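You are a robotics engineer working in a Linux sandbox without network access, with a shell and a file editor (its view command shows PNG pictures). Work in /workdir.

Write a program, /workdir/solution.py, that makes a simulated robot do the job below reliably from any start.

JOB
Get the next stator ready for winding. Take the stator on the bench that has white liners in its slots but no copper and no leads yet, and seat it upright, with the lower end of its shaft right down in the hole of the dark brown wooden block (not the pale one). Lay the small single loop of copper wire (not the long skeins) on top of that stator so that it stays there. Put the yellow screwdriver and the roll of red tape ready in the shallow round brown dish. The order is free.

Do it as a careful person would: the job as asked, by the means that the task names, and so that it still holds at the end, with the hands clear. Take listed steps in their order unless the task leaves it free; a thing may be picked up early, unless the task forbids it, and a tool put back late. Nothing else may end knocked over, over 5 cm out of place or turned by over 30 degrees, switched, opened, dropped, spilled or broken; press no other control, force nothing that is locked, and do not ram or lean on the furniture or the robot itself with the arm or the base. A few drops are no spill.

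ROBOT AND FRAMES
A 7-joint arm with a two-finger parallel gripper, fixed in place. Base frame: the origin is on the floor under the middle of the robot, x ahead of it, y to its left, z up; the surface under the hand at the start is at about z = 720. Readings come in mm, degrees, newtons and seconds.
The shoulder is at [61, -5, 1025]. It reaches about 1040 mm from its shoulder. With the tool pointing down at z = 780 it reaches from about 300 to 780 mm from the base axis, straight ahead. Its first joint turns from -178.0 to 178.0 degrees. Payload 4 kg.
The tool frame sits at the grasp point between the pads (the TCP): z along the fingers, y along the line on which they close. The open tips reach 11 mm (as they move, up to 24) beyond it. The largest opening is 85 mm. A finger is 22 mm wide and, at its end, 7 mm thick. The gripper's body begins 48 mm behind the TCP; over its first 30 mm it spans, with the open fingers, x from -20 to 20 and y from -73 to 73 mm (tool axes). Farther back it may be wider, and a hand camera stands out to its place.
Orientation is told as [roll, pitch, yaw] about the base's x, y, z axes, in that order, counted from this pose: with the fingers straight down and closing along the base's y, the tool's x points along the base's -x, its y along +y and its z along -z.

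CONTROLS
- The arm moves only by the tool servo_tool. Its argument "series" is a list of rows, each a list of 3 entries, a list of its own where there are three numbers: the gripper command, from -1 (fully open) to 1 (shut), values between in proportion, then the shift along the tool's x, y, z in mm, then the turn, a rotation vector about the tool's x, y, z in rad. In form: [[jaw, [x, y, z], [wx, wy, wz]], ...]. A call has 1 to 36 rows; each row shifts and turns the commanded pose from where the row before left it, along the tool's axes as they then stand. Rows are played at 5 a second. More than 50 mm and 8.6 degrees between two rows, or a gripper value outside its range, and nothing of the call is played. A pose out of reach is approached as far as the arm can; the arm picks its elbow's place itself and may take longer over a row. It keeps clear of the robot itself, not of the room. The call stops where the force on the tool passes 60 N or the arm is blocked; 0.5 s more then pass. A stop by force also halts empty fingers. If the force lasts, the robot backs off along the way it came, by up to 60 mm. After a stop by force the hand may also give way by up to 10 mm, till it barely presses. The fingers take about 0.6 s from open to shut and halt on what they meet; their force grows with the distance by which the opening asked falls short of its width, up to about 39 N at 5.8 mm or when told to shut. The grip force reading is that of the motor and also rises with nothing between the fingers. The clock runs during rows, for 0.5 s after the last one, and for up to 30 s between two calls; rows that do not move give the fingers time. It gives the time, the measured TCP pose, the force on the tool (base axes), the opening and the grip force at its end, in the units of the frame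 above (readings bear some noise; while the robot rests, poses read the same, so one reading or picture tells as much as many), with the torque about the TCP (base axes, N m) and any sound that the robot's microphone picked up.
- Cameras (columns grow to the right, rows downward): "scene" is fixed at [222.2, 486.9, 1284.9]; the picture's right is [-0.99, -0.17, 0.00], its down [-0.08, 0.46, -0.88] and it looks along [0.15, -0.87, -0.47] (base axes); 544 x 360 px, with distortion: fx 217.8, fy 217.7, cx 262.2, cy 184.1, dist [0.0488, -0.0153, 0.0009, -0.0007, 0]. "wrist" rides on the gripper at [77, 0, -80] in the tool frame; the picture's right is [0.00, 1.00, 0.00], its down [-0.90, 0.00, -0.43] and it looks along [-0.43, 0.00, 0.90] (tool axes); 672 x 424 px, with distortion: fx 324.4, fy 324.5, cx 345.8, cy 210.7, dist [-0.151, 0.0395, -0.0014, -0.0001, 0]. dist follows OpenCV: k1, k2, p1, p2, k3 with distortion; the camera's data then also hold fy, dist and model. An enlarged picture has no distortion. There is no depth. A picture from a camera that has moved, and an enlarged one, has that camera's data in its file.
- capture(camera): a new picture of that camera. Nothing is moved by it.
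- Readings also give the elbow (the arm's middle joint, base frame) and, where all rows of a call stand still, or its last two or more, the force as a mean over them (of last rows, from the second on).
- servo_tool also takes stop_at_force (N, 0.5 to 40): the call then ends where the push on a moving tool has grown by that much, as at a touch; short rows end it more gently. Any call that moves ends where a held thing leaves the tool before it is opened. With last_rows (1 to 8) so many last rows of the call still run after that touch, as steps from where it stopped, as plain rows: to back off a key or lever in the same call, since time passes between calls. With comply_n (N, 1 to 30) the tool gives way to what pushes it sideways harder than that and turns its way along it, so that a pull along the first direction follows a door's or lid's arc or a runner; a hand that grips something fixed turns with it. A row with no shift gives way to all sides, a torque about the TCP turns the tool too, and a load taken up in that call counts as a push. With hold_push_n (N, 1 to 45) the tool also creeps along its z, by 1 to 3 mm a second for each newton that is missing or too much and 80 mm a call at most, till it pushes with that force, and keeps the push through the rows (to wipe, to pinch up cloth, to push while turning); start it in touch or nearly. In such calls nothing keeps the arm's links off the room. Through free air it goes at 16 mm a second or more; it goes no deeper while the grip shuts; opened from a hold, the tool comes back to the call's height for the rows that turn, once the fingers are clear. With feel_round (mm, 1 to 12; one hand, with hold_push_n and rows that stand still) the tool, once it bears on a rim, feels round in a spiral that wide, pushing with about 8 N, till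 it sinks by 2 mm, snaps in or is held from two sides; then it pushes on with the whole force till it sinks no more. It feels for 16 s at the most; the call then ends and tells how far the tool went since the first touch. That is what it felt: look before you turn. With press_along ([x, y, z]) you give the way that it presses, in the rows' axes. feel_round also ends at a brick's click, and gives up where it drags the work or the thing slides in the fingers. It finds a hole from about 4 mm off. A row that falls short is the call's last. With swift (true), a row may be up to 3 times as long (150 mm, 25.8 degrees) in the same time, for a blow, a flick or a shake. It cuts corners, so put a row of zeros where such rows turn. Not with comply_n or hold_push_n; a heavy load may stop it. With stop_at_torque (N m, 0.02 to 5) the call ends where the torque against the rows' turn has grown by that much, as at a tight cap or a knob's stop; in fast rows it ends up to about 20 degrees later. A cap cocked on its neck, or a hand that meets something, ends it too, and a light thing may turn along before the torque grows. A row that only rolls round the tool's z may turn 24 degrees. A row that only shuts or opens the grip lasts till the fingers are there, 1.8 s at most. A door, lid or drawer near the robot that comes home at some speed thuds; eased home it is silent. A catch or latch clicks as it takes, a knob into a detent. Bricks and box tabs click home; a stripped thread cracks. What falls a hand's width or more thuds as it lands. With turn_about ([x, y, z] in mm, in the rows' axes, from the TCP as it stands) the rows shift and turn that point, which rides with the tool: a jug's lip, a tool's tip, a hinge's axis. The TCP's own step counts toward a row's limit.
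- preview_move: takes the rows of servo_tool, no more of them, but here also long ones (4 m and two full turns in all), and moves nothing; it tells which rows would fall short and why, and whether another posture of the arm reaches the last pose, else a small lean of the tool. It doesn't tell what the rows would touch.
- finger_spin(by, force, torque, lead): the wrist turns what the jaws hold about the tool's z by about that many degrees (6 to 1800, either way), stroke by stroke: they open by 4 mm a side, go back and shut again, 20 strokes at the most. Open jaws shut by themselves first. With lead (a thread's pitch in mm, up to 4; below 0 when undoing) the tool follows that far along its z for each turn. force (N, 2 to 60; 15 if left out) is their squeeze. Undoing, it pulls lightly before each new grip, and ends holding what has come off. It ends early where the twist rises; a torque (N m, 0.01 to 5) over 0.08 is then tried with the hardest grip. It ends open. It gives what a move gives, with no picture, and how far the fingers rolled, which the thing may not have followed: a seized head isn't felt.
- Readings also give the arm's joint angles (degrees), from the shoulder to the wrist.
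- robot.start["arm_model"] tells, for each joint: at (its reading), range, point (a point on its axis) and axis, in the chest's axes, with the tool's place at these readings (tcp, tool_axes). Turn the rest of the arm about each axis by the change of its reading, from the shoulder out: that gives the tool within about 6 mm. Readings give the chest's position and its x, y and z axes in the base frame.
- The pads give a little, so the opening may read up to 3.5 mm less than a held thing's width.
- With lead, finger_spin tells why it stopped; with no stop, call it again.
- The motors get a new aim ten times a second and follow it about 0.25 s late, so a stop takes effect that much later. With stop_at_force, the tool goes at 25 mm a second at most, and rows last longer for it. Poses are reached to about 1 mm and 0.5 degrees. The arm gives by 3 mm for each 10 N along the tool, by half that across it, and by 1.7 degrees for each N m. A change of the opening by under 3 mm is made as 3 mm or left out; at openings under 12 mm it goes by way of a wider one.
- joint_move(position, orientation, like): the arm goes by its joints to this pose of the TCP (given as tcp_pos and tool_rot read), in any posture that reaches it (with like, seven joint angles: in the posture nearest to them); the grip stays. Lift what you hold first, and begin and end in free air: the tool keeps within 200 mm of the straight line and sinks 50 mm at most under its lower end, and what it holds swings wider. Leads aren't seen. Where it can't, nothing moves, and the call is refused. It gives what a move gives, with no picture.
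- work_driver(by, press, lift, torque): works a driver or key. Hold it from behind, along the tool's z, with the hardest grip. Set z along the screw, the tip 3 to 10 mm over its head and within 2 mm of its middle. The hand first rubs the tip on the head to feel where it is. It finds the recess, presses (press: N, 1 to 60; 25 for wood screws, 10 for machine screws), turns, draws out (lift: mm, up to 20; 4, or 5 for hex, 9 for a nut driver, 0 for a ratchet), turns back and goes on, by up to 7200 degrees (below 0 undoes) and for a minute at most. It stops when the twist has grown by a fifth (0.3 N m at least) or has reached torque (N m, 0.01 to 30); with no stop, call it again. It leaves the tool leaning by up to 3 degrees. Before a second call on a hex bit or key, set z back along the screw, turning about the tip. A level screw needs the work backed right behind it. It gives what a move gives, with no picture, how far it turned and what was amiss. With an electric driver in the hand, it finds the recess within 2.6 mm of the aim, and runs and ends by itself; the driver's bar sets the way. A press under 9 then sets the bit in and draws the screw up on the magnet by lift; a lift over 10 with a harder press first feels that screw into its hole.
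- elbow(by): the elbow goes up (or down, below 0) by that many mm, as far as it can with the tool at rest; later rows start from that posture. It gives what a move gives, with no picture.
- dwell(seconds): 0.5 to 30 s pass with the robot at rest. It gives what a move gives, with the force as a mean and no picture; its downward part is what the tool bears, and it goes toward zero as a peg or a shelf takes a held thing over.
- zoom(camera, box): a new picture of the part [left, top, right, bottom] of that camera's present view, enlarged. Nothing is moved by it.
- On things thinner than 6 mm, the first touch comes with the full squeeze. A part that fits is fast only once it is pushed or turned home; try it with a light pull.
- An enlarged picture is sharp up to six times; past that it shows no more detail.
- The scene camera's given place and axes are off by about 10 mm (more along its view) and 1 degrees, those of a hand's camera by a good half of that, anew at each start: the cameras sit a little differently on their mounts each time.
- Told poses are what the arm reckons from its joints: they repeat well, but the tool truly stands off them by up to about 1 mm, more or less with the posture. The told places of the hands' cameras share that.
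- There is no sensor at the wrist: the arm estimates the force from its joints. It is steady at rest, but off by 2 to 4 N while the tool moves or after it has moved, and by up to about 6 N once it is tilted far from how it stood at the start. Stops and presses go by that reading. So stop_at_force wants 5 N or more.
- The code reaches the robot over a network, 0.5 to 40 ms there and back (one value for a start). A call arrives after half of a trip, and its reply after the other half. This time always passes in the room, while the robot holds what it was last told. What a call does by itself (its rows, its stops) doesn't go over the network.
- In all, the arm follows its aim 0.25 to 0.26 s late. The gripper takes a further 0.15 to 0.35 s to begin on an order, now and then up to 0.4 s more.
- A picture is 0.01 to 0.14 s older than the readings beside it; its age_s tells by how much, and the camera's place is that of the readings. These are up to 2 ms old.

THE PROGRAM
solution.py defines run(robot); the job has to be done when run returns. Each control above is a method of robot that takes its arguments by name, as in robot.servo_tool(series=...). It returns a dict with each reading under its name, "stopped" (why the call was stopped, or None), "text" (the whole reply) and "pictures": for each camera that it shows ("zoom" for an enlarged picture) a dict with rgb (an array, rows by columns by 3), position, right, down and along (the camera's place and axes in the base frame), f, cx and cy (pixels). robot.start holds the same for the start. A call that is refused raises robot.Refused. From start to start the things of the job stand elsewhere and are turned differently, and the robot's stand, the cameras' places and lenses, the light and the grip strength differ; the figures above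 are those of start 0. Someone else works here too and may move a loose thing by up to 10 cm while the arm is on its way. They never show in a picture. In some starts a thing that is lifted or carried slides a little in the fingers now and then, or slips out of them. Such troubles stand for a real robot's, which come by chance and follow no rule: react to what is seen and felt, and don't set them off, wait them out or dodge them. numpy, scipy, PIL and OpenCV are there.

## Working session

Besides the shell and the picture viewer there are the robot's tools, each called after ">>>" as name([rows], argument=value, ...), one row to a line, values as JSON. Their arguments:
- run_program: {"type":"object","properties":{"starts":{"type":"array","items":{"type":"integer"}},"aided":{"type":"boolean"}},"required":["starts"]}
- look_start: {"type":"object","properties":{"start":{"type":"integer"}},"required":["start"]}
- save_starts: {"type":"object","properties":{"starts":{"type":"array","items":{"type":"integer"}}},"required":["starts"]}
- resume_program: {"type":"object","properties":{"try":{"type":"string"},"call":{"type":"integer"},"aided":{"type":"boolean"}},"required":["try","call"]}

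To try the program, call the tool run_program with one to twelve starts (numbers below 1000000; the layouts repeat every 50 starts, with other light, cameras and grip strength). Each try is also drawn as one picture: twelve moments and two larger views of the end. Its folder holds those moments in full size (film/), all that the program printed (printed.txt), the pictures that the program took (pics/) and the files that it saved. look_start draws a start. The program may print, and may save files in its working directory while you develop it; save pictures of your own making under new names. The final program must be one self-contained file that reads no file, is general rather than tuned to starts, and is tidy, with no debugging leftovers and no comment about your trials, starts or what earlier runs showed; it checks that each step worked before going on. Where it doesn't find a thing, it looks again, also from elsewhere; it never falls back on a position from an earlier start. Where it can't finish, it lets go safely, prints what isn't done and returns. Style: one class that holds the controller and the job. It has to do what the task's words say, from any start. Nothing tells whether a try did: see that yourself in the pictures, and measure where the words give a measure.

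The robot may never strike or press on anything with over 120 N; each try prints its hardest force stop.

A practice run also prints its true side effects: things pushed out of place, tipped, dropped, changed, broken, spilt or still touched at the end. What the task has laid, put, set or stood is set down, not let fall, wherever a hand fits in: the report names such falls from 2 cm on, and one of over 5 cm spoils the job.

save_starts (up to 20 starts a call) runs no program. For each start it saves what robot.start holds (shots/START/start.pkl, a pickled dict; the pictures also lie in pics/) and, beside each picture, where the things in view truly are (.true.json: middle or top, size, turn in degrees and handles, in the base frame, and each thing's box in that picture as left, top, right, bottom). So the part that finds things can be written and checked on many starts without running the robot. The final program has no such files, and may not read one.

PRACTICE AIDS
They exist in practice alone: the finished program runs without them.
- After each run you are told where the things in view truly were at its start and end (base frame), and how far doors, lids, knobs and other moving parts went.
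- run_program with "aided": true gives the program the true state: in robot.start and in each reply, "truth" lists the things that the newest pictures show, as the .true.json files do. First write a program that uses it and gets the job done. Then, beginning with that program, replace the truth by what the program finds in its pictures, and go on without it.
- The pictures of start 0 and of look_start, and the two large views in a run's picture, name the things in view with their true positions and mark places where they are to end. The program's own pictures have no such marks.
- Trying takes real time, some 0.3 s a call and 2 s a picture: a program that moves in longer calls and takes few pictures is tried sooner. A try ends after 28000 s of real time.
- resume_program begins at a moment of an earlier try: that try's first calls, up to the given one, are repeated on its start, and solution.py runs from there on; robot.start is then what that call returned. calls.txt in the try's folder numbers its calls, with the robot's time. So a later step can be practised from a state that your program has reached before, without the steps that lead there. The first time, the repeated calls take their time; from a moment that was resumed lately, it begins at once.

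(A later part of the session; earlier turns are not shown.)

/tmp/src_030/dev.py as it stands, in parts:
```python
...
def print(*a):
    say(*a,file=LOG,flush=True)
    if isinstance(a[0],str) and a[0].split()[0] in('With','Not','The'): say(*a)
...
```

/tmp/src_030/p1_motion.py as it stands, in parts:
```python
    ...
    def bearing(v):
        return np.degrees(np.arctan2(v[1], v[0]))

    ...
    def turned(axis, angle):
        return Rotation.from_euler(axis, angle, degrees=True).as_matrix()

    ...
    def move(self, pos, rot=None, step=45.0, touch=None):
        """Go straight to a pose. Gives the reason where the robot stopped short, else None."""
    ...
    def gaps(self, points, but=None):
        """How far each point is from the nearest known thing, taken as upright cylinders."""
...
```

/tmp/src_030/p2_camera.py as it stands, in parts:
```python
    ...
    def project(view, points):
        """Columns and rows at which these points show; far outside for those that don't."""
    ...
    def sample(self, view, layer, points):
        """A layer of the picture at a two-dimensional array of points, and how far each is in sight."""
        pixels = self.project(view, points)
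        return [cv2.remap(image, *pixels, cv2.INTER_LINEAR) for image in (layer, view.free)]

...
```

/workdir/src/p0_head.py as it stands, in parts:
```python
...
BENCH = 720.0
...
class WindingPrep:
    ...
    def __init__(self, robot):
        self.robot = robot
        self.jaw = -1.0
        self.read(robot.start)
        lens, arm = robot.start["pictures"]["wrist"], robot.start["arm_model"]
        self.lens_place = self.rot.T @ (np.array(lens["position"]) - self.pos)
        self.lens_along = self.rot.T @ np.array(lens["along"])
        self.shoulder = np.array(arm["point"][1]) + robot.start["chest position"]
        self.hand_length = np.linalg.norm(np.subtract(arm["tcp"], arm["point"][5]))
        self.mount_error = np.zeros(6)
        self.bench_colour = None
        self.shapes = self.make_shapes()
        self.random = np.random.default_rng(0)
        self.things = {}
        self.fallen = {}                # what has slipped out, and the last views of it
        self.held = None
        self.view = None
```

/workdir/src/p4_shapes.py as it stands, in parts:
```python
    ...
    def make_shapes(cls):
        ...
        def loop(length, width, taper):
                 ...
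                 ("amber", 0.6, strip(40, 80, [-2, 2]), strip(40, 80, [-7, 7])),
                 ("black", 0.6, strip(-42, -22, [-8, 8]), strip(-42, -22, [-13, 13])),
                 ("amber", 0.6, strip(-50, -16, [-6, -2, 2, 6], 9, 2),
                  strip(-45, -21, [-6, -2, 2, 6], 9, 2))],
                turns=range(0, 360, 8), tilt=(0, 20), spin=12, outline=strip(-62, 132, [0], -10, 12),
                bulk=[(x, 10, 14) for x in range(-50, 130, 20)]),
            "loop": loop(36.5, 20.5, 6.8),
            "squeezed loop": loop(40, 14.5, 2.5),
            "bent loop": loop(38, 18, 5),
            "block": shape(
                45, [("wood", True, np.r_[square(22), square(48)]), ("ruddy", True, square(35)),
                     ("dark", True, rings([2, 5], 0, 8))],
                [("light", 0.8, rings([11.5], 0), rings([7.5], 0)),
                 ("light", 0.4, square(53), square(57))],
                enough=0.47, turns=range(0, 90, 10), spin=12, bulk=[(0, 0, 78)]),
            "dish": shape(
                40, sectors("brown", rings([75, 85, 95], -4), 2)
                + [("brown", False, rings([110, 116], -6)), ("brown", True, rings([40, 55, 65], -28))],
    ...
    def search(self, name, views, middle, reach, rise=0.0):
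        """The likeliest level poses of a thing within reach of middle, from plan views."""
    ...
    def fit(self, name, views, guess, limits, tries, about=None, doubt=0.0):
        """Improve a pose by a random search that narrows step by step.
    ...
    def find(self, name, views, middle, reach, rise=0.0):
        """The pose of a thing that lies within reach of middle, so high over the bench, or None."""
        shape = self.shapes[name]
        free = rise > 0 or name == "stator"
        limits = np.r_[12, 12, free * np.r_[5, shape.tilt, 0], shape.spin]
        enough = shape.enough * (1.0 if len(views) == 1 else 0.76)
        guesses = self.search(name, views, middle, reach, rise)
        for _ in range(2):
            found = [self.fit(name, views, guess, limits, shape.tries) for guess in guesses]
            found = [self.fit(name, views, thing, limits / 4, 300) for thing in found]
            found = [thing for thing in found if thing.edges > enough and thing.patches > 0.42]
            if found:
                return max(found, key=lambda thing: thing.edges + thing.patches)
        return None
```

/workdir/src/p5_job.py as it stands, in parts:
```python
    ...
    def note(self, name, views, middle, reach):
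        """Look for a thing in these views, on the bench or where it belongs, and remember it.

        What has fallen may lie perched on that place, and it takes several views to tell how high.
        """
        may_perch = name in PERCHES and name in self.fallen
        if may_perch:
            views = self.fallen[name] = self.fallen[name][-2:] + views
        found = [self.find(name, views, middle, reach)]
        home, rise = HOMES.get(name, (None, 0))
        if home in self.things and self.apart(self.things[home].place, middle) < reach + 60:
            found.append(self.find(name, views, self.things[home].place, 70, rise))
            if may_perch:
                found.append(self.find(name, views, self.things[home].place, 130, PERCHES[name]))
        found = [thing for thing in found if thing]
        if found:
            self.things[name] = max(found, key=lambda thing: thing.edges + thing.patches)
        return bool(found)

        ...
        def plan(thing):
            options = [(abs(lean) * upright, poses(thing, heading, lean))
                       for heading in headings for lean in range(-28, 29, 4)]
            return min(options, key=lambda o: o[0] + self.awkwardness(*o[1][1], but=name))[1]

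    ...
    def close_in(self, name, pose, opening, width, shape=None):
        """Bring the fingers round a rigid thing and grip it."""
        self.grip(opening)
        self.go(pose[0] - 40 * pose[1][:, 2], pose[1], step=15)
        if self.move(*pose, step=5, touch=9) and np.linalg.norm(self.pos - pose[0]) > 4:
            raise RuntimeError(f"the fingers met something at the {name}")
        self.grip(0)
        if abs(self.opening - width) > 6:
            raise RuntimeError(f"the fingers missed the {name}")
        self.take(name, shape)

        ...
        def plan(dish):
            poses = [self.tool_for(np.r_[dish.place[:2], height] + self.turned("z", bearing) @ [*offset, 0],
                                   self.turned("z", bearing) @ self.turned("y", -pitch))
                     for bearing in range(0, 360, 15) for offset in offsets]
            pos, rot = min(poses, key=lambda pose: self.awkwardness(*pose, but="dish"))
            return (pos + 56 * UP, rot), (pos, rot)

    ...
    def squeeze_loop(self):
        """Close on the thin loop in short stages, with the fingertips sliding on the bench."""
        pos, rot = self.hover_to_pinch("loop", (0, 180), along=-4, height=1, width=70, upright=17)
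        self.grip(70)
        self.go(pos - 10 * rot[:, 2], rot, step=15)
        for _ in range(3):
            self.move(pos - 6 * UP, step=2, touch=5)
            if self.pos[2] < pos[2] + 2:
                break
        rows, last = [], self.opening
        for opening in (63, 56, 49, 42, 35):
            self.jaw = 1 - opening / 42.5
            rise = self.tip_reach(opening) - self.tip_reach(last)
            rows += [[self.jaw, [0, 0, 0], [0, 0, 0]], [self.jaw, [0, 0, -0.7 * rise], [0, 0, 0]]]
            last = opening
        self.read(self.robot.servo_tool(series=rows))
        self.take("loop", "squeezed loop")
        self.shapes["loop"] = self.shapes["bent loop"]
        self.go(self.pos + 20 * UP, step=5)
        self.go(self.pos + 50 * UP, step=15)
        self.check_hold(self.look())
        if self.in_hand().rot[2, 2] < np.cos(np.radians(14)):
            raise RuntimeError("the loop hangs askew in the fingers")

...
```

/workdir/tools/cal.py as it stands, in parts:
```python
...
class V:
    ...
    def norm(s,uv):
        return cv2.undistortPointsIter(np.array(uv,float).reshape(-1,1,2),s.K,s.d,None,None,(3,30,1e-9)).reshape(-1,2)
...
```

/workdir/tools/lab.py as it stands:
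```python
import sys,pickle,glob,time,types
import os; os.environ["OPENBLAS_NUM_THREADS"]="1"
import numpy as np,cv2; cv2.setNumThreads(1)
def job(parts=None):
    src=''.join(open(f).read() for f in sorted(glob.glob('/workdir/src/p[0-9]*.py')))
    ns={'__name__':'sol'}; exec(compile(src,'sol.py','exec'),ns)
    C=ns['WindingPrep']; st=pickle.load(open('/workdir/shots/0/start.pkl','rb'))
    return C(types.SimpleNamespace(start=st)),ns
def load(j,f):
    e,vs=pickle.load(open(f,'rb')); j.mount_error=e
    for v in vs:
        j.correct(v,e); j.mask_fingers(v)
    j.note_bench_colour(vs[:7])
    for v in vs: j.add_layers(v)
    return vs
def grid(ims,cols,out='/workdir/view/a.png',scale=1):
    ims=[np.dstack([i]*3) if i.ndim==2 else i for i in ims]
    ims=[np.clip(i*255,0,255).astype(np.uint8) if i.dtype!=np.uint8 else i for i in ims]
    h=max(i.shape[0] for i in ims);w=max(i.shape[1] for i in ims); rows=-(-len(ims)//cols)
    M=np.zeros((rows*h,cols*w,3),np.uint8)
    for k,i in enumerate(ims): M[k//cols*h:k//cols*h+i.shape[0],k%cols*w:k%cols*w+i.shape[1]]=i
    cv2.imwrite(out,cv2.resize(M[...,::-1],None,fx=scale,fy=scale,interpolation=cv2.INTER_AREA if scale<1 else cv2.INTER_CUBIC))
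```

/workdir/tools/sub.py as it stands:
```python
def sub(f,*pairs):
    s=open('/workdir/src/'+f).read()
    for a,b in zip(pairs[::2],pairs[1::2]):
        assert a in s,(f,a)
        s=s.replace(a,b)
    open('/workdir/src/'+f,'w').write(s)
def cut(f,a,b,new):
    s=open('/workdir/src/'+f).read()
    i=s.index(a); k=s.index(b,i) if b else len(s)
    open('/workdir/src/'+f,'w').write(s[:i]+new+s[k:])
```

>>> run_program(starts=[87,88,89,101,103,106], aided=true)

```text
start 87: the program ran to its end; ended at 317 s after 148 calls; force stops 0; side effects: none; picture: runs/032_start87/film.png
truly, at the start (base frame, mm): taped screwdriver middle [706.0, -168.0, 729.0], turned 21.0 degrees; ceiling fan cover middle [366.0, -180.0, 740.0], turned -27.0 degrees; insulating tape middle [542.0, -510.0, 729.0], turned -13.0 degrees; lined stator middle [909.0, 33.0, 776.0], turned -81.0 degrees; dark varnishing stand bore top [430.0, 80.0, 744.0], turned -90.0 degrees; small copper coil middle [714.0, -34.0, 723.0]; dark varnishing stand middle [430.0, 80.0, 742.0], turned -90.0 degrees
truly, at the end (base frame, mm): taped screwdriver middle [395.0, -182.0, 751.0], turned 32.0 degrees; ceiling fan cover middle [366.0, -180.0, 740.0], turned -27.0 degrees; insulating tape middle [368.0, -139.0, 733.0], turned -12.0 degrees; lined stator middle [431.0, 79.0, 802.0], turned 69.0 degrees; dark varnishing stand bore top [430.0, 80.0, 744.0], turned -90.0 degrees; small copper coil middle [426.0, 81.0, 791.0]; stator bearing middle [431.0, 79.0, 799.0], turned to 0.2 degrees (shut 0.0, open 360.0); dark varnishing stand middle [430.0, 80.0, 742.0], turned -90.0 degrees; tool drawer middle [410.0, -101.0, 586.0], slid to 0.0 (shut 0.0, open 320.0); woven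 sack middle [757.0, -93.0, 721.0], its own corners [[538.0, 196.0, 721.0], [558.0, -380.0, 722.0], [982.0, -397.0, 721.0], [995.0, 214.0, 721.0]], 100% lying open; flowered oilcloth middle [761.0, -107.0, 720.0], its own corners [[550.0, 186.0, 720.0], [566.0, -407.0, 720.0], [978.0, -412.0, 720.0], [985.0, 191.0, 720.0]], 100% lying open
truly, parts that move: pliers handle turns from 0 (shut) to 32 (open) degrees: -0 at the start, -0 to -0 on the way, 0 at the end; stator bearing turns from 0 (shut) to 360 (open) degrees: 0 at the start, 0 to 0.2 on the way, 0.2 at the end; tape drawer slides from 0 (shut) to 320 (open) mm: 0 at the start, 0 to 0 on the way, 0 at the end; tool drawer slides from 0 (shut) to 320 (open) mm: 0 at the start, 0 to 0 on the way, 0 at the end
With the stator: INJECTED drop.
The job is done.

start 88: the program ran to its end; ended at 316 s after 146 calls; force stops 0; side effects: none; picture: runs/032_start88/film.png
truly, at the start (base frame, mm): taped screwdriver middle [706.0, -118.0, 729.0], turned 21.0 degrees; ceiling fan cover middle [296.0, -126.0, 740.0], turned 176.0 degrees; insulating tape middle [454.0, -415.0, 729.0], turned 134.0 degrees; lined stator middle [909.0, 83.0, 776.0], turned -81.0 degrees; dark varnishing stand bore top [430.0, 130.0, 744.0], turned -90.0 degrees; small copper coil middle [714.0, 16.0, 723.0]; dark varnishing stand middle [430.0, 130.0, 742.0], turned -90.0 degrees
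truly, at the end (base frame, mm): taped screwdriver middle [269.0, -126.0, 751.0], turned -155.0 degrees; ceiling fan cover middle [296.0, -126.0, 740.0], turned 176.0 degrees; insulating tape middle [296.0, -172.0, 737.0], turned 149.0 degrees; lined stator middle [431.0, 130.0, 802.0], turned 51.0 degrees; small copper coil middle [432.0, 132.0, 794.0]; stator bearing middle [431.0, 130.0, 799.0], turned to -0.2 degrees (shut 0.0, open 360.0); dark varnishing stand middle [430.0, 130.0, 742.0], turned -90.0 degrees; tool drawer middle [410.0, -51.0, 586.0], slid to 0.0 (shut 0.0, open 320.0); woven sack middle [757.0, -43.0, 721.0], its own corners [[539.0, 245.0, 721.0], [558.0, -330.0, 722.0], [982.0, -348.0, 721.0], [995.0, 266.0, 721.0]], 100% lying open; stator lead middle [831.0, 14.0, 810.0]; stator lead middle [837.0, 19.0, 808.0]; flowered oilcloth middle [761.0, -57.0, 720.0], its own corners [[550.0, 235.0, 720.0], [566.0, -357.0, 720.0], [978.0, -363.0, 720.0], [985.0, 244.0, 720.0]], 100% lying open
truly, parts that move: pliers handle turns from 0 (shut) to 32 (open) degrees: -0 at the start, -0 to -0 on the way, 0 at the end; stator bearing turns from 0 (shut) to 360 (open) degrees: 0 at the start, -0.3 to 0 on the way, -0.2 at the end; tape drawer slides from 0 (shut) to 320 (open) mm: 0 at the start, 0 to 0 on the way, 0 at the end; tool drawer slides from 0 (shut) to 320 (open) mm: 0 at the start, 0 to 0 on the way, 0 at the end
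With the stator: INJECTED drop.
The job is done.

start 89: the program ran to its end; ended at 701 s after 289 calls; force stops 0; side effects: none; picture: runs/032_start89/film.png
truly, at the start (base frame, mm): taped screwdriver middle [706.0, -168.0, 729.0], turned 21.0 degrees; ceiling fan cover middle [320.0, -144.0, 740.0], turned 21.0 degrees; insulating tape middle [489.0, -590.0, 729.0], turned 86.0 degrees; lined stator middle [909.0, 33.0, 776.0], turned -81.0 degrees; dark varnishing stand bore top [430.0, 80.0, 744.0], turned -90.0 degrees; small copper coil middle [714.0, -34.0, 723.0]; dark varnishing stand middle [430.0, 80.0, 742.0], turned -90.0 degrees
truly, at the end (base frame, mm): taped screwdriver middle [290.0, -137.0, 752.0], turned -163.0 degrees; ceiling fan cover middle [320.0, -144.0, 740.0], turned 21.0 degrees; insulating tape middle [307.0, -191.0, 737.0], turned 91.0 degrees; lined stator middle [432.0, 80.0, 802.0], turned 39.0 degrees; dark varnishing stand bore top [430.0, 80.0, 744.0], turned -90.0 degrees; small copper coil middle [584.0, 6.0, 724.0]; stator lead middle [827.0, -63.0, 825.0]; stator lead middle [831.0, -36.0, 810.0]; stator lead middle [837.0, -31.0, 808.0]; blue wire spool middle [891.0, 154.0, 766.0], turned -86.0 degrees; half-wound stator middle [820.0, -68.0, 778.0], turned -91.0 degrees; stator bearing middle [432.0, 80.0, 799.0], turned to 0.0 degrees (shut 0.0, open 360.0); woven sack middle [757.0, -93.0, 721.0], its own corners [[538.0, 196.0, 721.0], [558.0, -380.0, 722.0], [982.0, -397.0, 721.0], [995.0, 213.0, 721.0]], 100% lying open; flowered oilcloth middle [761.0, -107.0, 720.0], its own corners [[550.0, 185.0, 720.0], [566.0, -407.0, 720.0], [978.0, -412.0, 720.0], [985.0, 191.0,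 720.0]], 100% lying open; dark varnishing stand middle [430.0, 80.0, 742.0], turned -90.0 degrees; pliers handle middle [756.0, -221.0, 730.0], turned to 0.0 degrees (shut 0.0, open 32.0)
truly, parts that move: pliers handle turns from 0 (shut) to 32 (open) degrees: -0 at the start, -0 to -0 on the way, 0 at the end; stator bearing turns from 0 (shut) to 360 (open) degrees: 0 at the start, 0 to 0 on the way, 0 at the end; tape drawer slides from 0 (shut) to 320 (open) mm: 0 at the start, 0 to 0 on the way, 0 at the end; tool drawer slides from 0 (shut) to 320 (open) mm: 0 at the start, 0 to 0 on the way, 0 at the end
With the tape: stopped in row 4: the held thing left the tool; the commanded pose is now the measured one.
With the loop: INJECTED drop.
With the loop: the loop is not to be found.
With the loop: the loop is not to be found.
With the loop: the loop is not to be found.
With the loop: the loop is not to be found.
With the loop: the loop is not to be found.
With the loop: the loop is not to be found.
With the loop: the loop is not to be found.
With the loop: the loop is not to be found.
With the loop: the loop is not to be found.
Not done: loop.

start 101: the program ran to its end; ended at 278 s after 138 calls; force stops 0; side effects: none; picture: runs/032_start101/film.png
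truly, at the start (base frame, mm): taped screwdriver middle [706.0, -168.0, 729.0], turned 21.0 degrees; ceiling fan cover middle [307.0, -127.0, 740.0], turned 30.0 degrees; insulating tape middle [357.0, -460.0, 729.0], turned 96.0 degrees; lined stator middle [909.0, 34.0, 776.0], turned -81.0 degrees; dark varnishing stand bore top [430.0, 80.0, 744.0], turned -90.0 degrees; small copper coil middle [714.0, -33.0, 723.0]; dark varnishing stand middle [430.0, 80.0, 742.0], turned -90.0 degrees
truly, at the end (base frame, mm): taped screwdriver middle [274.0, -121.0, 752.0], turned -153.0 degrees; ceiling fan cover middle [307.0, -127.0, 740.0], turned 31.0 degrees; insulating tape middle [295.0, -173.0, 736.0], turned 98.0 degrees; lined stator middle [431.0, 79.0, 802.0], turned 39.0 degrees; small copper coil middle [434.0, 79.0, 794.0]; stator bearing middle [431.0, 79.0, 799.0], turned to -0.0 degrees (shut 0.0, open 360.0); dark varnishing stand middle [430.0, 80.0, 742.0], turned -90.0 degrees; tool drawer middle [410.0, -101.0, 586.0], slid to 0.0 (shut 0.0, open 320.0); woven sack middle [757.0, -93.0, 721.0], its own corners [[540.0, 196.0, 721.0], [558.0, -380.0, 722.0], [982.0, -397.0, 721.0], [995.0, 215.0, 721.0]], 100% lying open; stator lead middle [827.0, -63.0, 825.0]; stator lead middle [831.0, -35.0, 810.0]; stator lead middle [837.0, -31.0, 808.0]; flowered oilcloth middle [761.0, -107.0, 720.0], its own corners [[550.0, 186.0, 720.0], [566.0, -407.0, 720.0], [978.0, -412.0, 720.0], [985.0, 193.0, 720.0]], 100% lying open
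truly, parts that move: pliers handle turns from 0 (shut) to 32 (open) degrees: -0 at the start, -0 to -0 on the way, 0 at the end; stator bearing turns from 0 (shut) to 360 (open) degrees: 0 at the start, 0 to 0.2 on the way, -0 at the end; tool drawer slides from 0 (shut) to 320 (open) mm: 0 at the start, 0 to 0 on the way, 0 at the end
With the screwdriver: INJECTED drop.
The job is done.

start 103: the program ran to its end; ended at 727 s after 304 calls; force stops 0; side effects: none; picture: runs/032_start103/film.png
truly, at the start (base frame, mm): taped screwdriver middle [706.0, -168.0, 729.0], turned 21.0 degrees; ceiling fan cover middle [339.0, -168.0, 740.0], turned -149.0 degrees; insulating tape middle [504.0, -586.0, 729.0], turned 89.0 degrees; lined stator middle [909.0, 33.0, 776.0], turned -81.0 degrees; dark varnishing stand bore top [430.0, 80.0, 744.0], turned -90.0 degrees; small copper coil middle [714.0, -34.0, 723.0]; dark varnishing stand middle [430.0, 80.0, 742.0], turned -90.0 degrees; stator lead middle [827.0, -63.0, 825.0]; stator lead middle [831.0, -36.0, 810.0]; stator lead middle [837.0, -31.0, 808.0]
truly, at the end (base frame, mm): taped screwdriver middle [305.0, -168.0, 752.0], turned -149.0 degrees; ceiling fan cover middle [339.0, -168.0, 740.0], turned -148.0 degrees; insulating tape middle [328.0, -213.0, 736.0], turned 32.0 degrees; lined stator middle [431.0, 79.0, 802.0], turned 41.0 degrees; dark varnishing stand bore top [430.0, 80.0, 744.0], turned -90.0 degrees; small copper coil middle [423.0, 64.0, 804.0]; stator lead middle [827.0, -63.0, 825.0]; stator lead middle [831.0, -36.0, 810.0]; stator lead middle [837.0, -31.0, 808.0]; blue wire spool middle [891.0, 154.0, 766.0], turned -86.0 degrees; half-wound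 stator middle [820.0, -68.0, 778.0], turned -91.0 degrees; stator bearing middle [431.0, 79.0, 799.0], turned to -0.0 degrees (shut 0.0, open 360.0); woven sack middle [757.0, -93.0, 721.0], its own corners [[539.0, 196.0, 721.0], [558.0, -380.0, 722.0], [982.0, -398.0, 721.0], [995.0, 216.0, 721.0]], 100% lying open; flowered oilcloth middle [761.0, -107.0, 720.0], its own corners [[550.0, 186.0, 720.0], [566.0, -407.0, 720.0], [978.0, -413.0, 720.0], [985.0, 194.0, 720.0]], 100% lying open; dark varnishing stand middle [430.0, 80.0, 742.0], turned -90.0 degrees; pliers handle middle [756.0, -221.0, 730.0], turned to 0.0 degrees (shut 0.0, open 32.0)
truly, parts that move: pliers handle turns from 0 (shut) to 32 (open) degrees: -0 at the start, -0 to -0 on the way, 0 at the end; stator bearing turns from 0 (shut) to 360 (open) degrees: 0 at the start, 0 to 0 on the way, -0 at the end; tape drawer slides from 0 (shut) to 320 (open) mm: 0 at the start, 0 to 0 on the way, 0 at the end; tool drawer slides from 0 (shut) to 320 (open) mm: 0 at the start, 0 to 0 on the way, 0 at the end
With the tape: the fingers missed the tape.
With the tape: the fingers met something at the tape.
With the loop: INJECTED drop.
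With the loop: the loop is not to be found.
With the loop: the loop is not to be found.
With the loop: the loop is not to be found.
With the loop: the loop is not to be found.
With the loop: the loop is not to be found.
With the loop: the loop is not to be found.
With the loop: the loop is not to be found.
With the loop: the loop is not to be found.
With the loop: the loop is not to be found.
Not done: loop.

start 106: the program ran to its end; ended at 710 s after 301 calls; force stops 0; side effects: none; picture: runs/032_start106/film.png
truly, at the start (base frame, mm): taped screwdriver middle [706.0, -68.0, 729.0], turned 21.0 degrees; ceiling fan cover middle [331.0, -61.0, 740.0], turned -35.0 degrees; insulating tape middle [402.0, -509.0, 729.0], turned 69.0 degrees; lined stator middle [909.0, 133.0, 776.0], turned -81.0 degrees; dark varnishing stand bore top [430.0, 180.0, 744.0], turned -90.0 degrees; small copper coil middle [714.0, 66.0, 723.0]; dark varnishing stand middle [430.0, 180.0, 742.0], turned -90.0 degrees; stator lead middle [827.0, 37.0, 825.0]; stator lead middle [831.0, 64.0, 810.0]; stator lead middle [837.0, 69.0, 808.0]; woven sack middle [757.0, 7.0, 721.0], its own corners [[537.0, 296.0, 721.0], [558.0, -281.0, 722.0], [982.0, -298.0, 721.0], [995.0, 316.0, 721.0]], 100% lying open; flowered oilcloth middle [761.0, -7.0, 720.0], its own corners [[549.0, 286.0, 720.0], [566.0, -307.0, 720.0], [978.0, -313.0, 720.0], [985.0, 294.0, 720.0]], 100% lying open; half-wound stator middle [820.0, 32.0, 778.0], turned -91.0 degrees; pliers handle middle [756.0, -121.0, 730.0], turned to -0.0 degrees (shut 0.0, open 32.0); tool drawer middle [410.0, -1.0, 586.0], slid to 0.0 (shut 0.0, open 320.0)
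truly, at the end (base frame, mm): taped screwdriver middle [301.0, -59.0, 751.0], turned -151.0 degrees; ceiling fan cover middle [331.0, -61.0, 740.0], turned -35.0 degrees; insulating tape middle [330.0, -109.0, 737.0], turned 75.0 degrees; lined stator middle [432.0, 181.0, 802.0], turned 33.0 degrees; dark varnishing stand bore top [430.0, 180.0, 744.0], turned -90.0 degrees; small copper coil middle [522.0, 146.0, 725.0]; thin copper skein middle [835.0, -224.0, 728.0]; pin punch middle [842.0, -194.0, 725.0], turned -105.0 degrees; thick copper skein middle [834.0, -206.0, 724.0]; thick copper skein middle [852.0, -231.0, 725.0]; pliers middle [775.0, -136.0, 730.0], turned 38.0 degrees; thin copper skein middle [872.0, -232.0, 725.0]; pipe drift middle [842.0, -119.0, 729.0], turned -9.0 degrees; packing plate middle [881.0, -224.0, 723.0], turned -94.0 degrees; pliers handle middle [756.0, -121.0, 730.0], turned to 0.0 degrees (shut 0.0, open 32.0); stator lead middle [827.0, 37.0, 825.0]
truly, parts that move: pliers handle turns from 0 (shut) to 32 (open) degrees: -0 at the start, -0 to -0 on the way, 0 at the end; tool drawer slides from 0 (shut) to 320 (open) mm: 0 at the start, 0 to 0 on the way, 0 at the end; stator bearing turns from 0 (shut) to 360 (open) degrees: 0 at the start, 0 to 0 on the way, -0 at the end; tape drawer slides from 0 (shut) to 320 (open) mm: 0 at the start, 0 to 0 on the way, 0 at the end
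With the loop: INJECTED drop.
With the loop: the loop is not to be found.
With the loop: a place was out of reach.
With the loop: the loop is not to be found.
With the loop: the loop is not to be found.
With the loop: the loop is not to be found.
With the loop: the loop is not to be found.
With the loop: the loop is not to be found.
With the loop: the loop is not to be found.
With the loop: the loop is not to be found.
Not done: loop.
```

```bash
cd /workdir; for s in 89 103 106; do echo == $s; grep -A16 'loop: INJECTED' runs/032_start$s/log.txt | grep -v 'servo\|dwell' | cut -c1-150; done; sed -n '/^CAL/,/CONFIRM tape True/p' runs/032_start103/log.txt | cut -c1-170 | head -60
```

```text
== 89
With the loop: INJECTED drop.
      truth small copper coil [584.0, 6.0, 724.0] None None
  #130 LOOK 24 overlook
NOTE stator (array([430.5,  80.3, 785.8]), 'yaw 13 tilt 0.2 p0.88 e0.62')
NOTE loop False
  #133 LOOK 25 overlook
NOTE loop False
  #135 LOOK 26 overlook
NOTE loop False
== 103
With the loop: INJECTED drop.
      truth small copper coil [423.0, 64.0, 804.0] None None
  #146 LOOK 31 overlook
NOTE stator (array([430.9,  80. , 785.8]), 'yaw -10 tilt 0.1 p0.81 e0.51')
NOTE loop False
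  #149 LOOK 32 overlook
NOTE loop False
  #151 LOOK 33 overlook
NOTE loop False
== 106
With the loop: INJECTED drop.
      truth small copper coil [522.0, 146.0, 725.0] None None
  #107 LOOK 21 overlook
NOTE stator (array([432.5, 181. , 785.7]), 'yaw 8 tilt 0.1 p0.87 e0.65')
NOTE loop False
  #110 LOOK 22 overlook
NOTE loop False
  #112 LOOK 23 overlook
NOTE loop False
CAL [-1.5 -1.1 -3.  -0.  -0.  -0.3] [43.5  1.6  0.9] [('spool', array([885. , 152.5, 812. ]), 0.87), ('wound stator', array([820., -80., 765.]), 0.64)]
  #16 servo t=53 [694.6  84.7 953.1] [  -0.    6. -110.] op 85.1 F [ 0.   1.9 -0.8] q [-13  60 -62  48  46  89  42] 
  #17 servo t=58 [ 504.9 -567.5  809.6] [  0. -12. -90.] op 85.1 F [-0.1  0.9  1. ] q [-64  73 -58  45  66  76 115] 
  #18 servo t=60 [ 504.2 -569.3  810.6] [  0. -12. -90.] op 85.1 F [0.  1.3 1.1] q [-64  73 -58  44  66  76 116] 
      truth thick copper skein [834.0, -306.0, 724.0] None None
      truth thin copper skein [872.0, -332.0, 725.0] None None
  #19 LOOK 7 hover
NOTE tape (array([ 504.4, -585.9,  739. ]), 'yaw 0 tilt 0.0 p0.91 e0.73')
  #20 servo t=61 [ 504.1 -569.3  810.6] [  0. -12. -90.] op 85.1 F [0.1 1.4 1.2] q [-64  73 -58  44  66  76 116] 
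  #21 servo t=62 [ 504.6 -573.8  784.7] [ -0. -12. -90.] op 85.1 F [-0.3  1.9  1.1] q [-64  76 -59  44  68  75 115] 
  #22 servo t=64 [ 505.2 -582.5  750.2] [  0. -12. -90.] op 85.5 F [-1.3  4.3  4.8] q [-64  78 -57  43  68  72 116] 
  #23 servo t=66 [ 506.3 -586.1  760.4] [  1. -13. -90.] op 0.0 F [-0.6  2.4 11.9] q [-64  78 -57  43  69  72 115] 
With the tape: the fingers missed the tape.
  #24 servo t=68 [ 506.2 -586.1  760. ] [  1. -13. -90.] op 14.8 F [ 0.4  1.  -3.2] q [-64  77 -57  44  68  71 115] 
  #25 servo t=70 [ 504.5 -572.4  816. ] [  0. -12. -90.] op 14.8 F [-1.4  0.3 -0.8] q [-64  73 -57  43  65  77 117] 
  #26 servo t=71 [ 504.4 -572.5  816. ] [  0. -12. -90.] op 84.7 F [-1.4  0.4 -0.8] q [-64  73 -57  43  65  77 117] 
  #27 servo t=74 [ 341.6 -172.9  928.1] [  0.  15. -80.] op 84.7 F [ 1.5 -0.5  0.4] q [-88  49 -84 107  35  75  94] 
      truth insulating tape [544.0, -618.0, 729.0] 86.0 0
  #28 LOOK 8 overlook
NOTE dish (array([ 339.6, -168.4,  760. ]), 'yaw 0 tilt 0.0 p0.83 e0.79')
NOTE tape False
  #29 servo t=76 [ 341.6 -172.9  928.1] [  0.  15. -80.] op 84.7 F [ 1.4 -0.5  0.3] q [-88  49 -84 107  35  75  94] 
  #30 servo t=80 [ 454.3 -585.4  898.4] [ -0.  30. 180.] op 84.7 F [ 0.7  1.1 -2.1] q [-88  65 -59  56  28  60  50] 
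  #31 servo t=80 [ 455.4 -585.   900.2] [  -0.   30. -180.] op 84.7 F [ 1.1  0.5 -2.3] q [-88  65 -59  55  28  61  50] 
  #32 LOOK 9 overlook
NOTE tape (array([ 544.5, -617.8,  739. ]), 'yaw 0 tilt 0.0 p0.91 e0.72')
CONFIRM tape False 
  #33 servo t=81 [ 455.2 -585.2  900.6] [  -0.   30. -180.] op 84.7 F [ 0.9  0.5 -2.2] q [-88  65 -59  55  28  61  50] 
  #34 servo t=83 [ 519.7 -604.   808.6] [ -0.  20. 150.] op 84.7 F [ 0.3  0.3 -2. ] q [-69  67 -38  50  32  52  12] 
      truth thin copper skein [835.0, -324.0, 728.0] None None
      truth thick copper skein [852.0, -331.0, 725.0] None None
      truth thick copper skein [834.0, -306.0, 724.0] None None
  #35 LOOK 10 hover
NOTE tape (array([ 543.9, -617.7,  739. ]), 'yaw 0 tilt 0.0 p0.91 e0.81')
  #36 servo t=84 [ 519.6 -604.   808.5] [ -0.  20. 150.] op 84.7 F [ 0.1  0.2 -1.9] q [-69  67 -38  50  32  52  12] 
  #37 servo t=86 [ 527.1 -607.2  784.7] [  0.  20. 150.] op 84.7 F [1.8 0.3 0.5] q [-68  70 -37  48  32  52  12] 
  #38 servo t=87 [ 531.6 -612.   772.1] [  0.  20. 150.] op 85.1 F [1.3 2.3 1.1] q [-67  72 -37  46  34  51  12] stopped in row 6: the force on the tool changed by as muc
With the tape: the fingers met something at the tape.
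  #39 servo t=89 [ 516.1 -602.3  837.8] [  0.  20. 150.] op 84.7 F [ 0.5 -0.2 -1.4] q [-69  65 -38  49  32  55  12] 
  #40 servo t=90 [ 516.4 -602.   837.5] [  0.  20. 150.] op 84.7 F [ 0.4 -0.2 -0.9] q [-69  65 -38  49  32  55  12] 
  #41 servo t=93 [ 334.8 -164.2  929.1] [ -0.  15. 140.] op 84.7 F [ 0.4  1.9 -0.2] q [-71   4 -44 131  11  31 -22] 
  #42 LOOK 11 overlook
NOTE dish (array([ 339.6, -168.4,  760. ]), 'yaw 0 tilt 0.0 p0.79 e0.81')
NOTE tape False
  #43 servo t=94 [ 335.1 -164.5  929.2] [ -0.  15. 140.] op 84.7 F [ 0.4  1.8 -0.1] q [-71   4 -44 131  11  31 -21] 
  #44 servo t=97 [ 505.4 -586.4  901.2] [  0.  30. 140.] op 84.7 F [ 0.6  0.6 -0.2] q [-73  52 -36  70  34  37  -6] 
  #45 servo t=98 [ 506.5 -585.6  900.2] [ -0.  30. 140.] op 84.7 F [-0.8  0.1 -1.2] q [-73  52 -36  70  33  37  -5] 
  #46 LOOK 12 overlook
NOTE tape (array([ 544.7, -617.2,  739. ]), 'yaw 0 tilt 0.0 p0.91 e0.79')
CONFIRM tape False 
  #47 servo t=99 [ 506.5 -585.5  900.3] [ -0.  30. 140.] op 84.7 F [-0.8  0.1 -1.2] q [-73  52 -36  70  33  37  -5] 
  #48 servo t=101 [ 525.2 -596.2  808.3] [  0.  20. 135.] op 84.7 F [ 2.1  2.3 -1. ] q [-64  64 -30  54  32  48  -8] 
      truth thick copper skein [852.0, -331.0, 725.0] None None
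      truth thick copper skein [834.0, -306.0, 724.0] None None
      truth thin copper skein [872.0, -332.0, 725.0] None None
  #49 LOOK 13 hover
NOTE tape (array([ 544.1, -617.8,  739. ]), 'yaw 0 tilt 0.0 p0.91 e0.81')
  #50 servo t=102 [ 524.9 -596.3  808.6] [  0.  20. 135.] op 84.7 F [ 2.2  2.3 -1. ] q [-65  64 -30  54  32  48  -8] 
  #51 servo t=103 [ 529.6 -604.2  783.9] [  0.  20. 135.] op 84.7 F [-0.3  4.2  0.1] q [-64  67 -29  51  32  48  -7] 
  #52 servo t=105 [ 539.9 -612.4  746.9] [ -0.  20. 135.] op 84.7 F [1.7 5.2 1. ] q [-62  72 -28  47  32  47  -6] 
```

```bash
cd /workdir; cat > /tmp/l8.py <<'E'
import sys; sys.path.insert(0,'/workdir/tools')
from lab import *
np.set_printoptions(precision=1,suppress=True); ims=[]
for run,ks in (('032_start89',(24,25)),('032_start103',(31,32)),('032_start106',(21,22))):
    j,ns=job(); vs=load(j,'runs/%s/views.pkl'%run)
    for k in ks:
        v=vs[k]; m=np.array(v.truth['small copper coil']['centre'],float)
        for n in ('loop','bent loop','squeezed loop'):
          for x in j.search(n,[v],m,30,m[2]-724)[:1]:
            f=j.fit(n,[v],x,[12,12,0,0,0,0,20],400); print(run,k,n,f.place,'p%.2f e%.2f'%(f.patches,f.edges))
        c,r=j.project(v,m[None]); c,r=int(c[0]),int(r[0]); c=np.clip(c,80,590); r=np.clip(r,80,340)
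        ims+= [v.rgb[r-80:r+80,c-80:c+80], v.layers['wire'][r-80:r+80,c-80:c+80]]
    del vs
grid(ims,4,scale=1.7)
E
python3 /tmp/l8.py
```

```text
032_start89 24 loop [585.    5.3 724. ] p0.42 e0.25
032_start89 24 bent loop [583.7   4.7 724. ] p0.47 e0.37
032_start89 24 squeezed loop [584.4   0.2 724. ] p0.46 e0.33
032_start89 25 loop [584.8  13.2 724. ] p0.33 e0.21
032_start89 25 bent loop [581.3   3.2 724. ] p0.40 e0.26
032_start89 25 squeezed loop [584.8   0.1 724. ] p0.40 e0.28
032_start106 21 loop [528.1 142.8 725. ] p0.41 e0.25
032_start106 21 bent loop [522.  143.5 725. ] p0.32 e0.24
032_start106 21 squeezed loop [515.2 141.8 725. ] p0.42 e0.25
032_start106 22 loop [528.9 142.  725. ] p0.60 e0.34
032_start106 22 bent loop [527.4 142.  725. ] p0.59 e0.30
032_start106 22 squeezed loop [516.7 141.7 725. ] p0.52 e0.32
```

View /workdir/view/a.png

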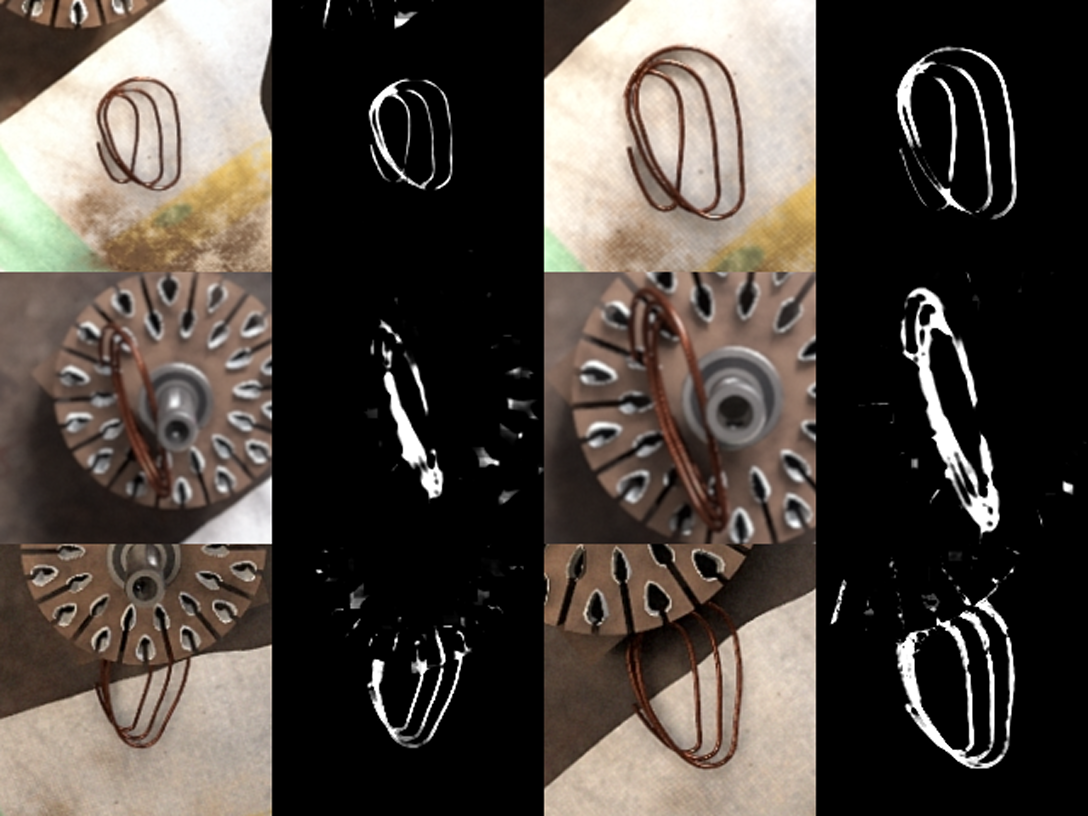

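```bash
cd /workdir; python3 - <<'E'
import sys; sys.path.insert(0,'/workdir/tools')
from sub import *
sub('p4_shapes.py','''            "bent loop": loop(38, 18, 5),
''','','''                return max(found, key=lambda thing: thing.edges + thing.patches)
        return None
''','''                return max(found, key=lambda thing: thing.edges + thing.patches)
        return None

    def find_bent_loop(self, view, middle):
        """A loop that has lost its shape shows as a lone patch of wire of about its size."""
        grid = self.plan(middle, 160, 1.0, BENCH + self.shapes["loop"].rest)
        wire, free = self.sample(view, view.layers["wire"], grid)
        mask = cv2.dilate((wire * free > 0.5).astype(np.uint8), np.ones((5, 5), np.uint8))
        for outline in cv2.findContours(mask, cv2.RETR_EXTERNAL, cv2.CHAIN_APPROX_NONE)[0]:
            (column, row), sides, angle = cv2.minAreaRect(outline)
            place = grid[0, 0] + [column, row, 0]
            if (75 < max(sides) < 110 and 32 < min(sides) < 70
                    and cv2.contourArea(outline) > 0.55 * np.prod(sides)
                    and self.gaps(place[None], but="loop")[0] > 10):
                rot = self.turned("z", angle + 90 * (sides[1] > sides[0]))
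                return SimpleNamespace(place=place, rot=rot, edges=0, patches=0)
        return None
''')
sub('p5_job.py','''        self.shapes["loop"] = self.shapes["bent loop"]
''','''        self.loop_bent = True
''','''        found = [thing for thing in found if thing]
''','''        if name == "loop" and self.loop_bent and len(views) == 1:
            found.append(self.find_bent_loop(views[0], middle))
        found = [thing for thing in found if thing]
''','''        if self.move(*pose, step=5, touch=9) and np.linalg.norm(self.pos - pose[0]) > 4:
            raise''','''        if all(self.move(*pose, step=5, touch=9) and np.linalg.norm(self.pos - pose[0]) > 4
               for _ in range(2)):
            raise''')
sub('p0_head.py','''        self.held = None
''','''        self.loop_bent = False
        self.held = None
''')
E
cat > /tmp/l9.py <<'E'
import sys; sys.path.insert(0,'/workdir/tools')
from lab import *
np.set_printoptions(precision=1,suppress=True); ims=[]
for run,ks in (('031_start89',range(21,29)),('032_start89',range(24,32)),('032_start103',range(31,39)),('032_start106',range(21,29))):
    j,ns=job(); e,vs=pickle.load(open('runs/%s/views.pkl'%run,'rb')); pickle.dump((e,vs[:40]),open('/tmp/v.pkl','wb')); vs=load(j,'/tmp/v.pkl')
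    for n in ('dish','block'): j.note(n,vs[:7],ns['BENCH_MIDDLE'],500)
    j.note('stator',[vs[ks[0]]],j.things['block'].place,50)
    for n in ('spool','wound stator'): j.things[n]=j.search(n,vs[:7],ns['BENCH_MIDDLE'],500)[0]
    for k in ks:
        v=vs[k]; m=np.array(v.truth['small copper coil']['centre'],float); out=[]
        for mid in (m,ns['BENCH_MIDDLE'],m+[200,-100,0]):
            f=j.find_bent_loop(v,mid); out.append(f and (f.place[:2],round(j.bearing(f.rot[:,0]))))
        print(run,k,v.label[:6],m,out)
    del vs
E
python3 /tmp/l9.py
```

```text
031_start89 21 overlo [581.   6. 724.] [None, None, None]
031_start89 22 overlo [581.   6. 724.] [(array([580.4,   6.5]), 144), None, None]
031_start89 23 overlo [581.   6. 724.] [None, None, None]
031_start89 24 look_o [581.   6. 724.] [None, None, None]
031_start89 25 look_o [581.   6. 724.] [None, None, None]
031_start89 26 look_o [581.   6. 724.] [None, None, None]
031_start89 27 look_o [581.   6. 724.] [None, None, None]
031_start89 28 look_o [581.   6. 724.] [None, None, None]
032_start89 24 overlo [584.   6. 724.] [None, None, None]
032_start89 25 overlo [584.   6. 724.] [None, None, None]
032_start89 26 overlo [584.   6. 724.] [None, None, None]
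032_start89 27 look_o [584.   6. 724.] [None, None, None]
032_start89 28 look_o [584.   6. 724.] [None, None, None]
032_start89 29 look_o [584.   6. 724.] [None, None, None]
032_start89 30 look_o [584.   6. 724.] [None, None, None]
032_start89 31 look_o [584.   6. 724.] [None, None, None]
032_start103 31 overlo [423.  64. 804.] [None, None, None]
032_start103 32 overlo [423.  64. 804.] [None, None, None]
032_start103 33 overlo [423.  64. 804.] [None, None, None]
032_start103 34 look_o [423.  64. 804.] [None, None, None]
032_start103 35 look_o [423.  64. 804.] [None, None, None]
032_start103 36 look_o [423.  64. 804.] [None, None, None]
032_start103 37 look_o [423.  64. 804.] [None, None, None]
032_start103 38 look_o [423.  64. 804.] [None, None, None]
032_start106 21 overlo [522. 146. 725.] [None, None, None]
032_start106 22 overlo [522. 146. 725.] [None, None, None]
032_start106 23 overlo [522. 146. 725.] [None, None, None]
032_start106 24 look_o [522. 146. 725.] [None, None, None]
032_start106 25 look_o [522. 146. 725.] [None, None, None]
032_start106 26 look_o [522. 146. 725.] [None, None, None]
032_start106 27 look_o [522. 146. 725.] [None, None, None]
032_start106 28 look_o [522. 146. 725.] [None, None, None]
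```

```bash
cd /workdir; cat > /tmp/l10.py <<'E'
import sys; sys.path.insert(0,'/workdir/tools')
from lab import *
np.set_printoptions(precision=1,suppress=True); ims=[]
for run,ks in (('031_start89',range(21,24)),('032_start89',range(24,27)),('032_start106',range(21,24))):
    j,ns=job(); e,vs=pickle.load(open('runs/%s/views.pkl'%run,'rb')); pickle.dump((e,vs[:40]),open('/tmp/v.pkl','wb')); vs=load(j,'/tmp/v.pkl')
    for k in ks:
        v=vs[k]; m=np.array(v.truth['small copper coil']['centre'],float); out=[]
        grid_=j.plan(m,110,1.0,724); w,free=j.sample(v,v.layers['wire'],grid_)
        mask=cv2.dilate((w*free>0.3).astype(np.uint8),np.ones((5,5),np.uint8))
        im=np.dstack([w*free,w*free,mask*0.6])
        for o in cv2.findContours(mask,cv2.RETR_EXTERNAL,cv2.CHAIN_APPROX_NONE)[0]:
            c,s,a=cv2.minAreaRect(o)
            if max(s)>50: out.append((np.array(c)-110,np.array(s),round(cv2.contourArea(o)/np.prod(s),2),round(cv2.contourArea(cv2.convexHull(o))/np.prod(s),2)))
        print(run,k,out); ims.append(im)
grid(ims,3,scale=1.3)
E
python3 /tmp/l10.py
```

```text
031_start89 21 [(array([ 0.9, 26.8]), array([14.6, 57.7]), np.float64(0.41), np.float64(0.74)), (array([-2.1, -4.1]), array([46.8, 91.6]), np.float64(0.76), np.float64(0.79))]
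031_start89 22 [(array([-90.3,  64.1]), array([24.6, 92. ]), np.float64(0.57), np.float64(0.77)), (array([0.3, 0.3]), array([58.5, 91.2]), np.float64(0.76), np.float64(0.78))]
031_start89 23 [(array([ 0.6, -0.1]), array([58.2, 90.4]), np.float64(0.44), np.float64(0.77))]
032_start89 24 [(array([34.4,  8.4]), array([14. , 50.3]), np.float64(0.46), np.float64(0.71)), (array([-3.1, -4. ]), array([48.5, 92.6]), np.float64(0.73), np.float64(0.79))]
032_start89 25 [(array([-94.,  64.]), array([92., 24.]), np.float64(0.58), np.float64(0.79)), (array([0.6, 1.2]), array([62.6, 92.4]), np.float64(0.68), np.float64(0.82))]
032_start89 26 [(array([14.8, 17.6]), array([18.2, 86.8]), np.float64(0.36), np.float64(0.85)), (array([8.5, 5.2]), array([31.1, 77.3]), np.float64(0.26), np.float64(0.73)), (array([-12.4,  -6.4]), array([33.1, 74.9]), np.float64(0.48), np.float64(0.75))]
032_start106 21 [(array([10., 11.]), array([71.7, 82.3]), np.float64(0.46), np.float64(0.71))]
032_start106 22 [(array([1.8, 2.2]), array([61.8, 98.5]), np.float64(0.55), np.float64(0.77))]
032_start106 23 [(array([-0.9,  4.1]), array([ 61.2, 101.4]), np.float64(0.53), np.float64(0.8))]
```

View /workdir/view/a.png

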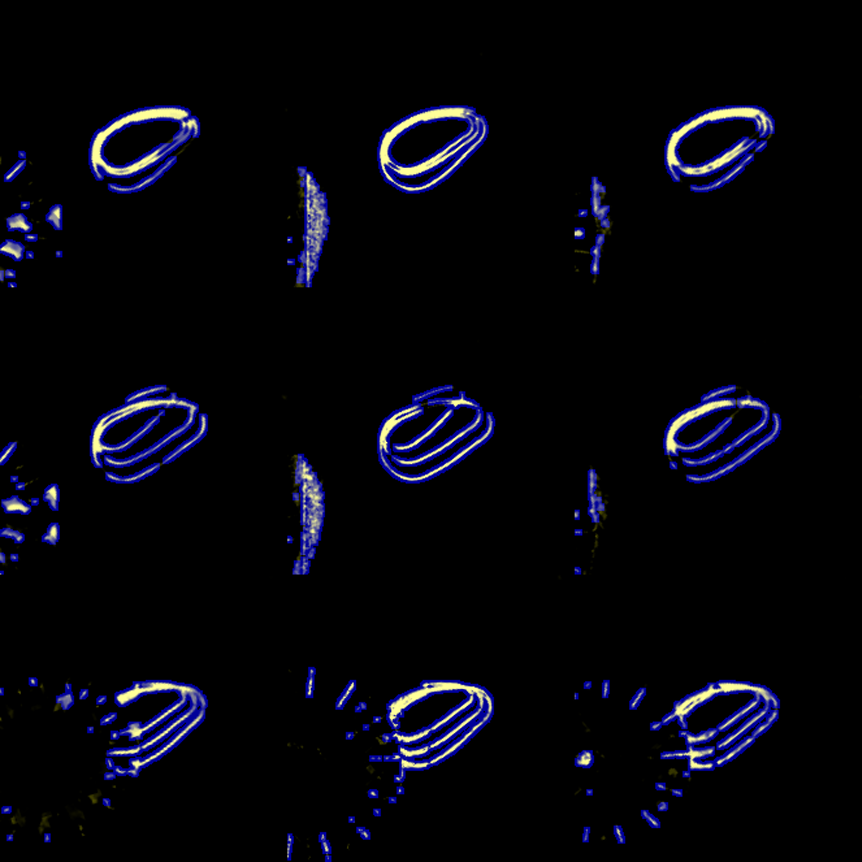

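```bash
cd /workdir; python3 - <<'E'
import sys; sys.path.insert(0,'/workdir/tools')
from sub import *
sub('p4_shapes.py','''        mask = cv2.dilate((wire * free > 0.5).astype(np.uint8), np.ones((5, 5), np.uint8))
''','''        mask = cv2.dilate((wire * free > 0.25).astype(np.uint8),
                          cv2.getStructuringElement(cv2.MORPH_ELLIPSE, (9, 9)))
''','''            if (75 < max(sides) < 110 and 32 < min(sides) < 70
                    and cv2.contourArea(outline) > 0.55 * np.prod(sides)
''','''            if (80 < max(sides) < 112 and 38 < min(sides) < 75
                    and cv2.contourArea(outline) > 0.5 * np.prod(sides)
''')
E
python3 /tmp/l9.py | grep array
```

```text
031_start89 21 overlo [581.   6. 724.] [(array([581.4,   6.4]), 146), None, None]
031_start89 22 overlo [581.   6. 724.] [(array([581.3,   6.3]), 146), None, None]
031_start89 23 overlo [581.   6. 724.] [(array([581.6,   5.9]), 146), None, None]
031_start89 25 look_o [581.   6. 724.] [(array([581.2,   7.4]), 153), None, None]
031_start89 26 look_o [581.   6. 724.] [(array([582.9,   5.8]), 148), None, None]
031_start89 28 look_o [581.   6. 724.] [(array([583. ,   6.9]), 150), None, None]
032_start89 24 overlo [584.   6. 724.] [(array([584.6,   7.3]), 144), None, None]
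032_start89 25 overlo [584.   6. 724.] [(array([584.6,   7.2]), 143), None, None]
032_start89 26 overlo [584.   6. 724.] [(array([584.6,   7.4]), 144), None, None]
032_start89 28 look_o [584.   6. 724.] [(array([584.2,   7.3]), 143), None, None]
032_start89 29 look_o [584.   6. 724.] [(array([583.1,   8.5]), 143), None, None]
032_start89 31 look_o [584.   6. 724.] [(array([596.1,  13.8]), 132), None, None]
032_start106 23 overlo [522. 146. 725.] [(array([521.2, 150.1]), 152), None, None]
```

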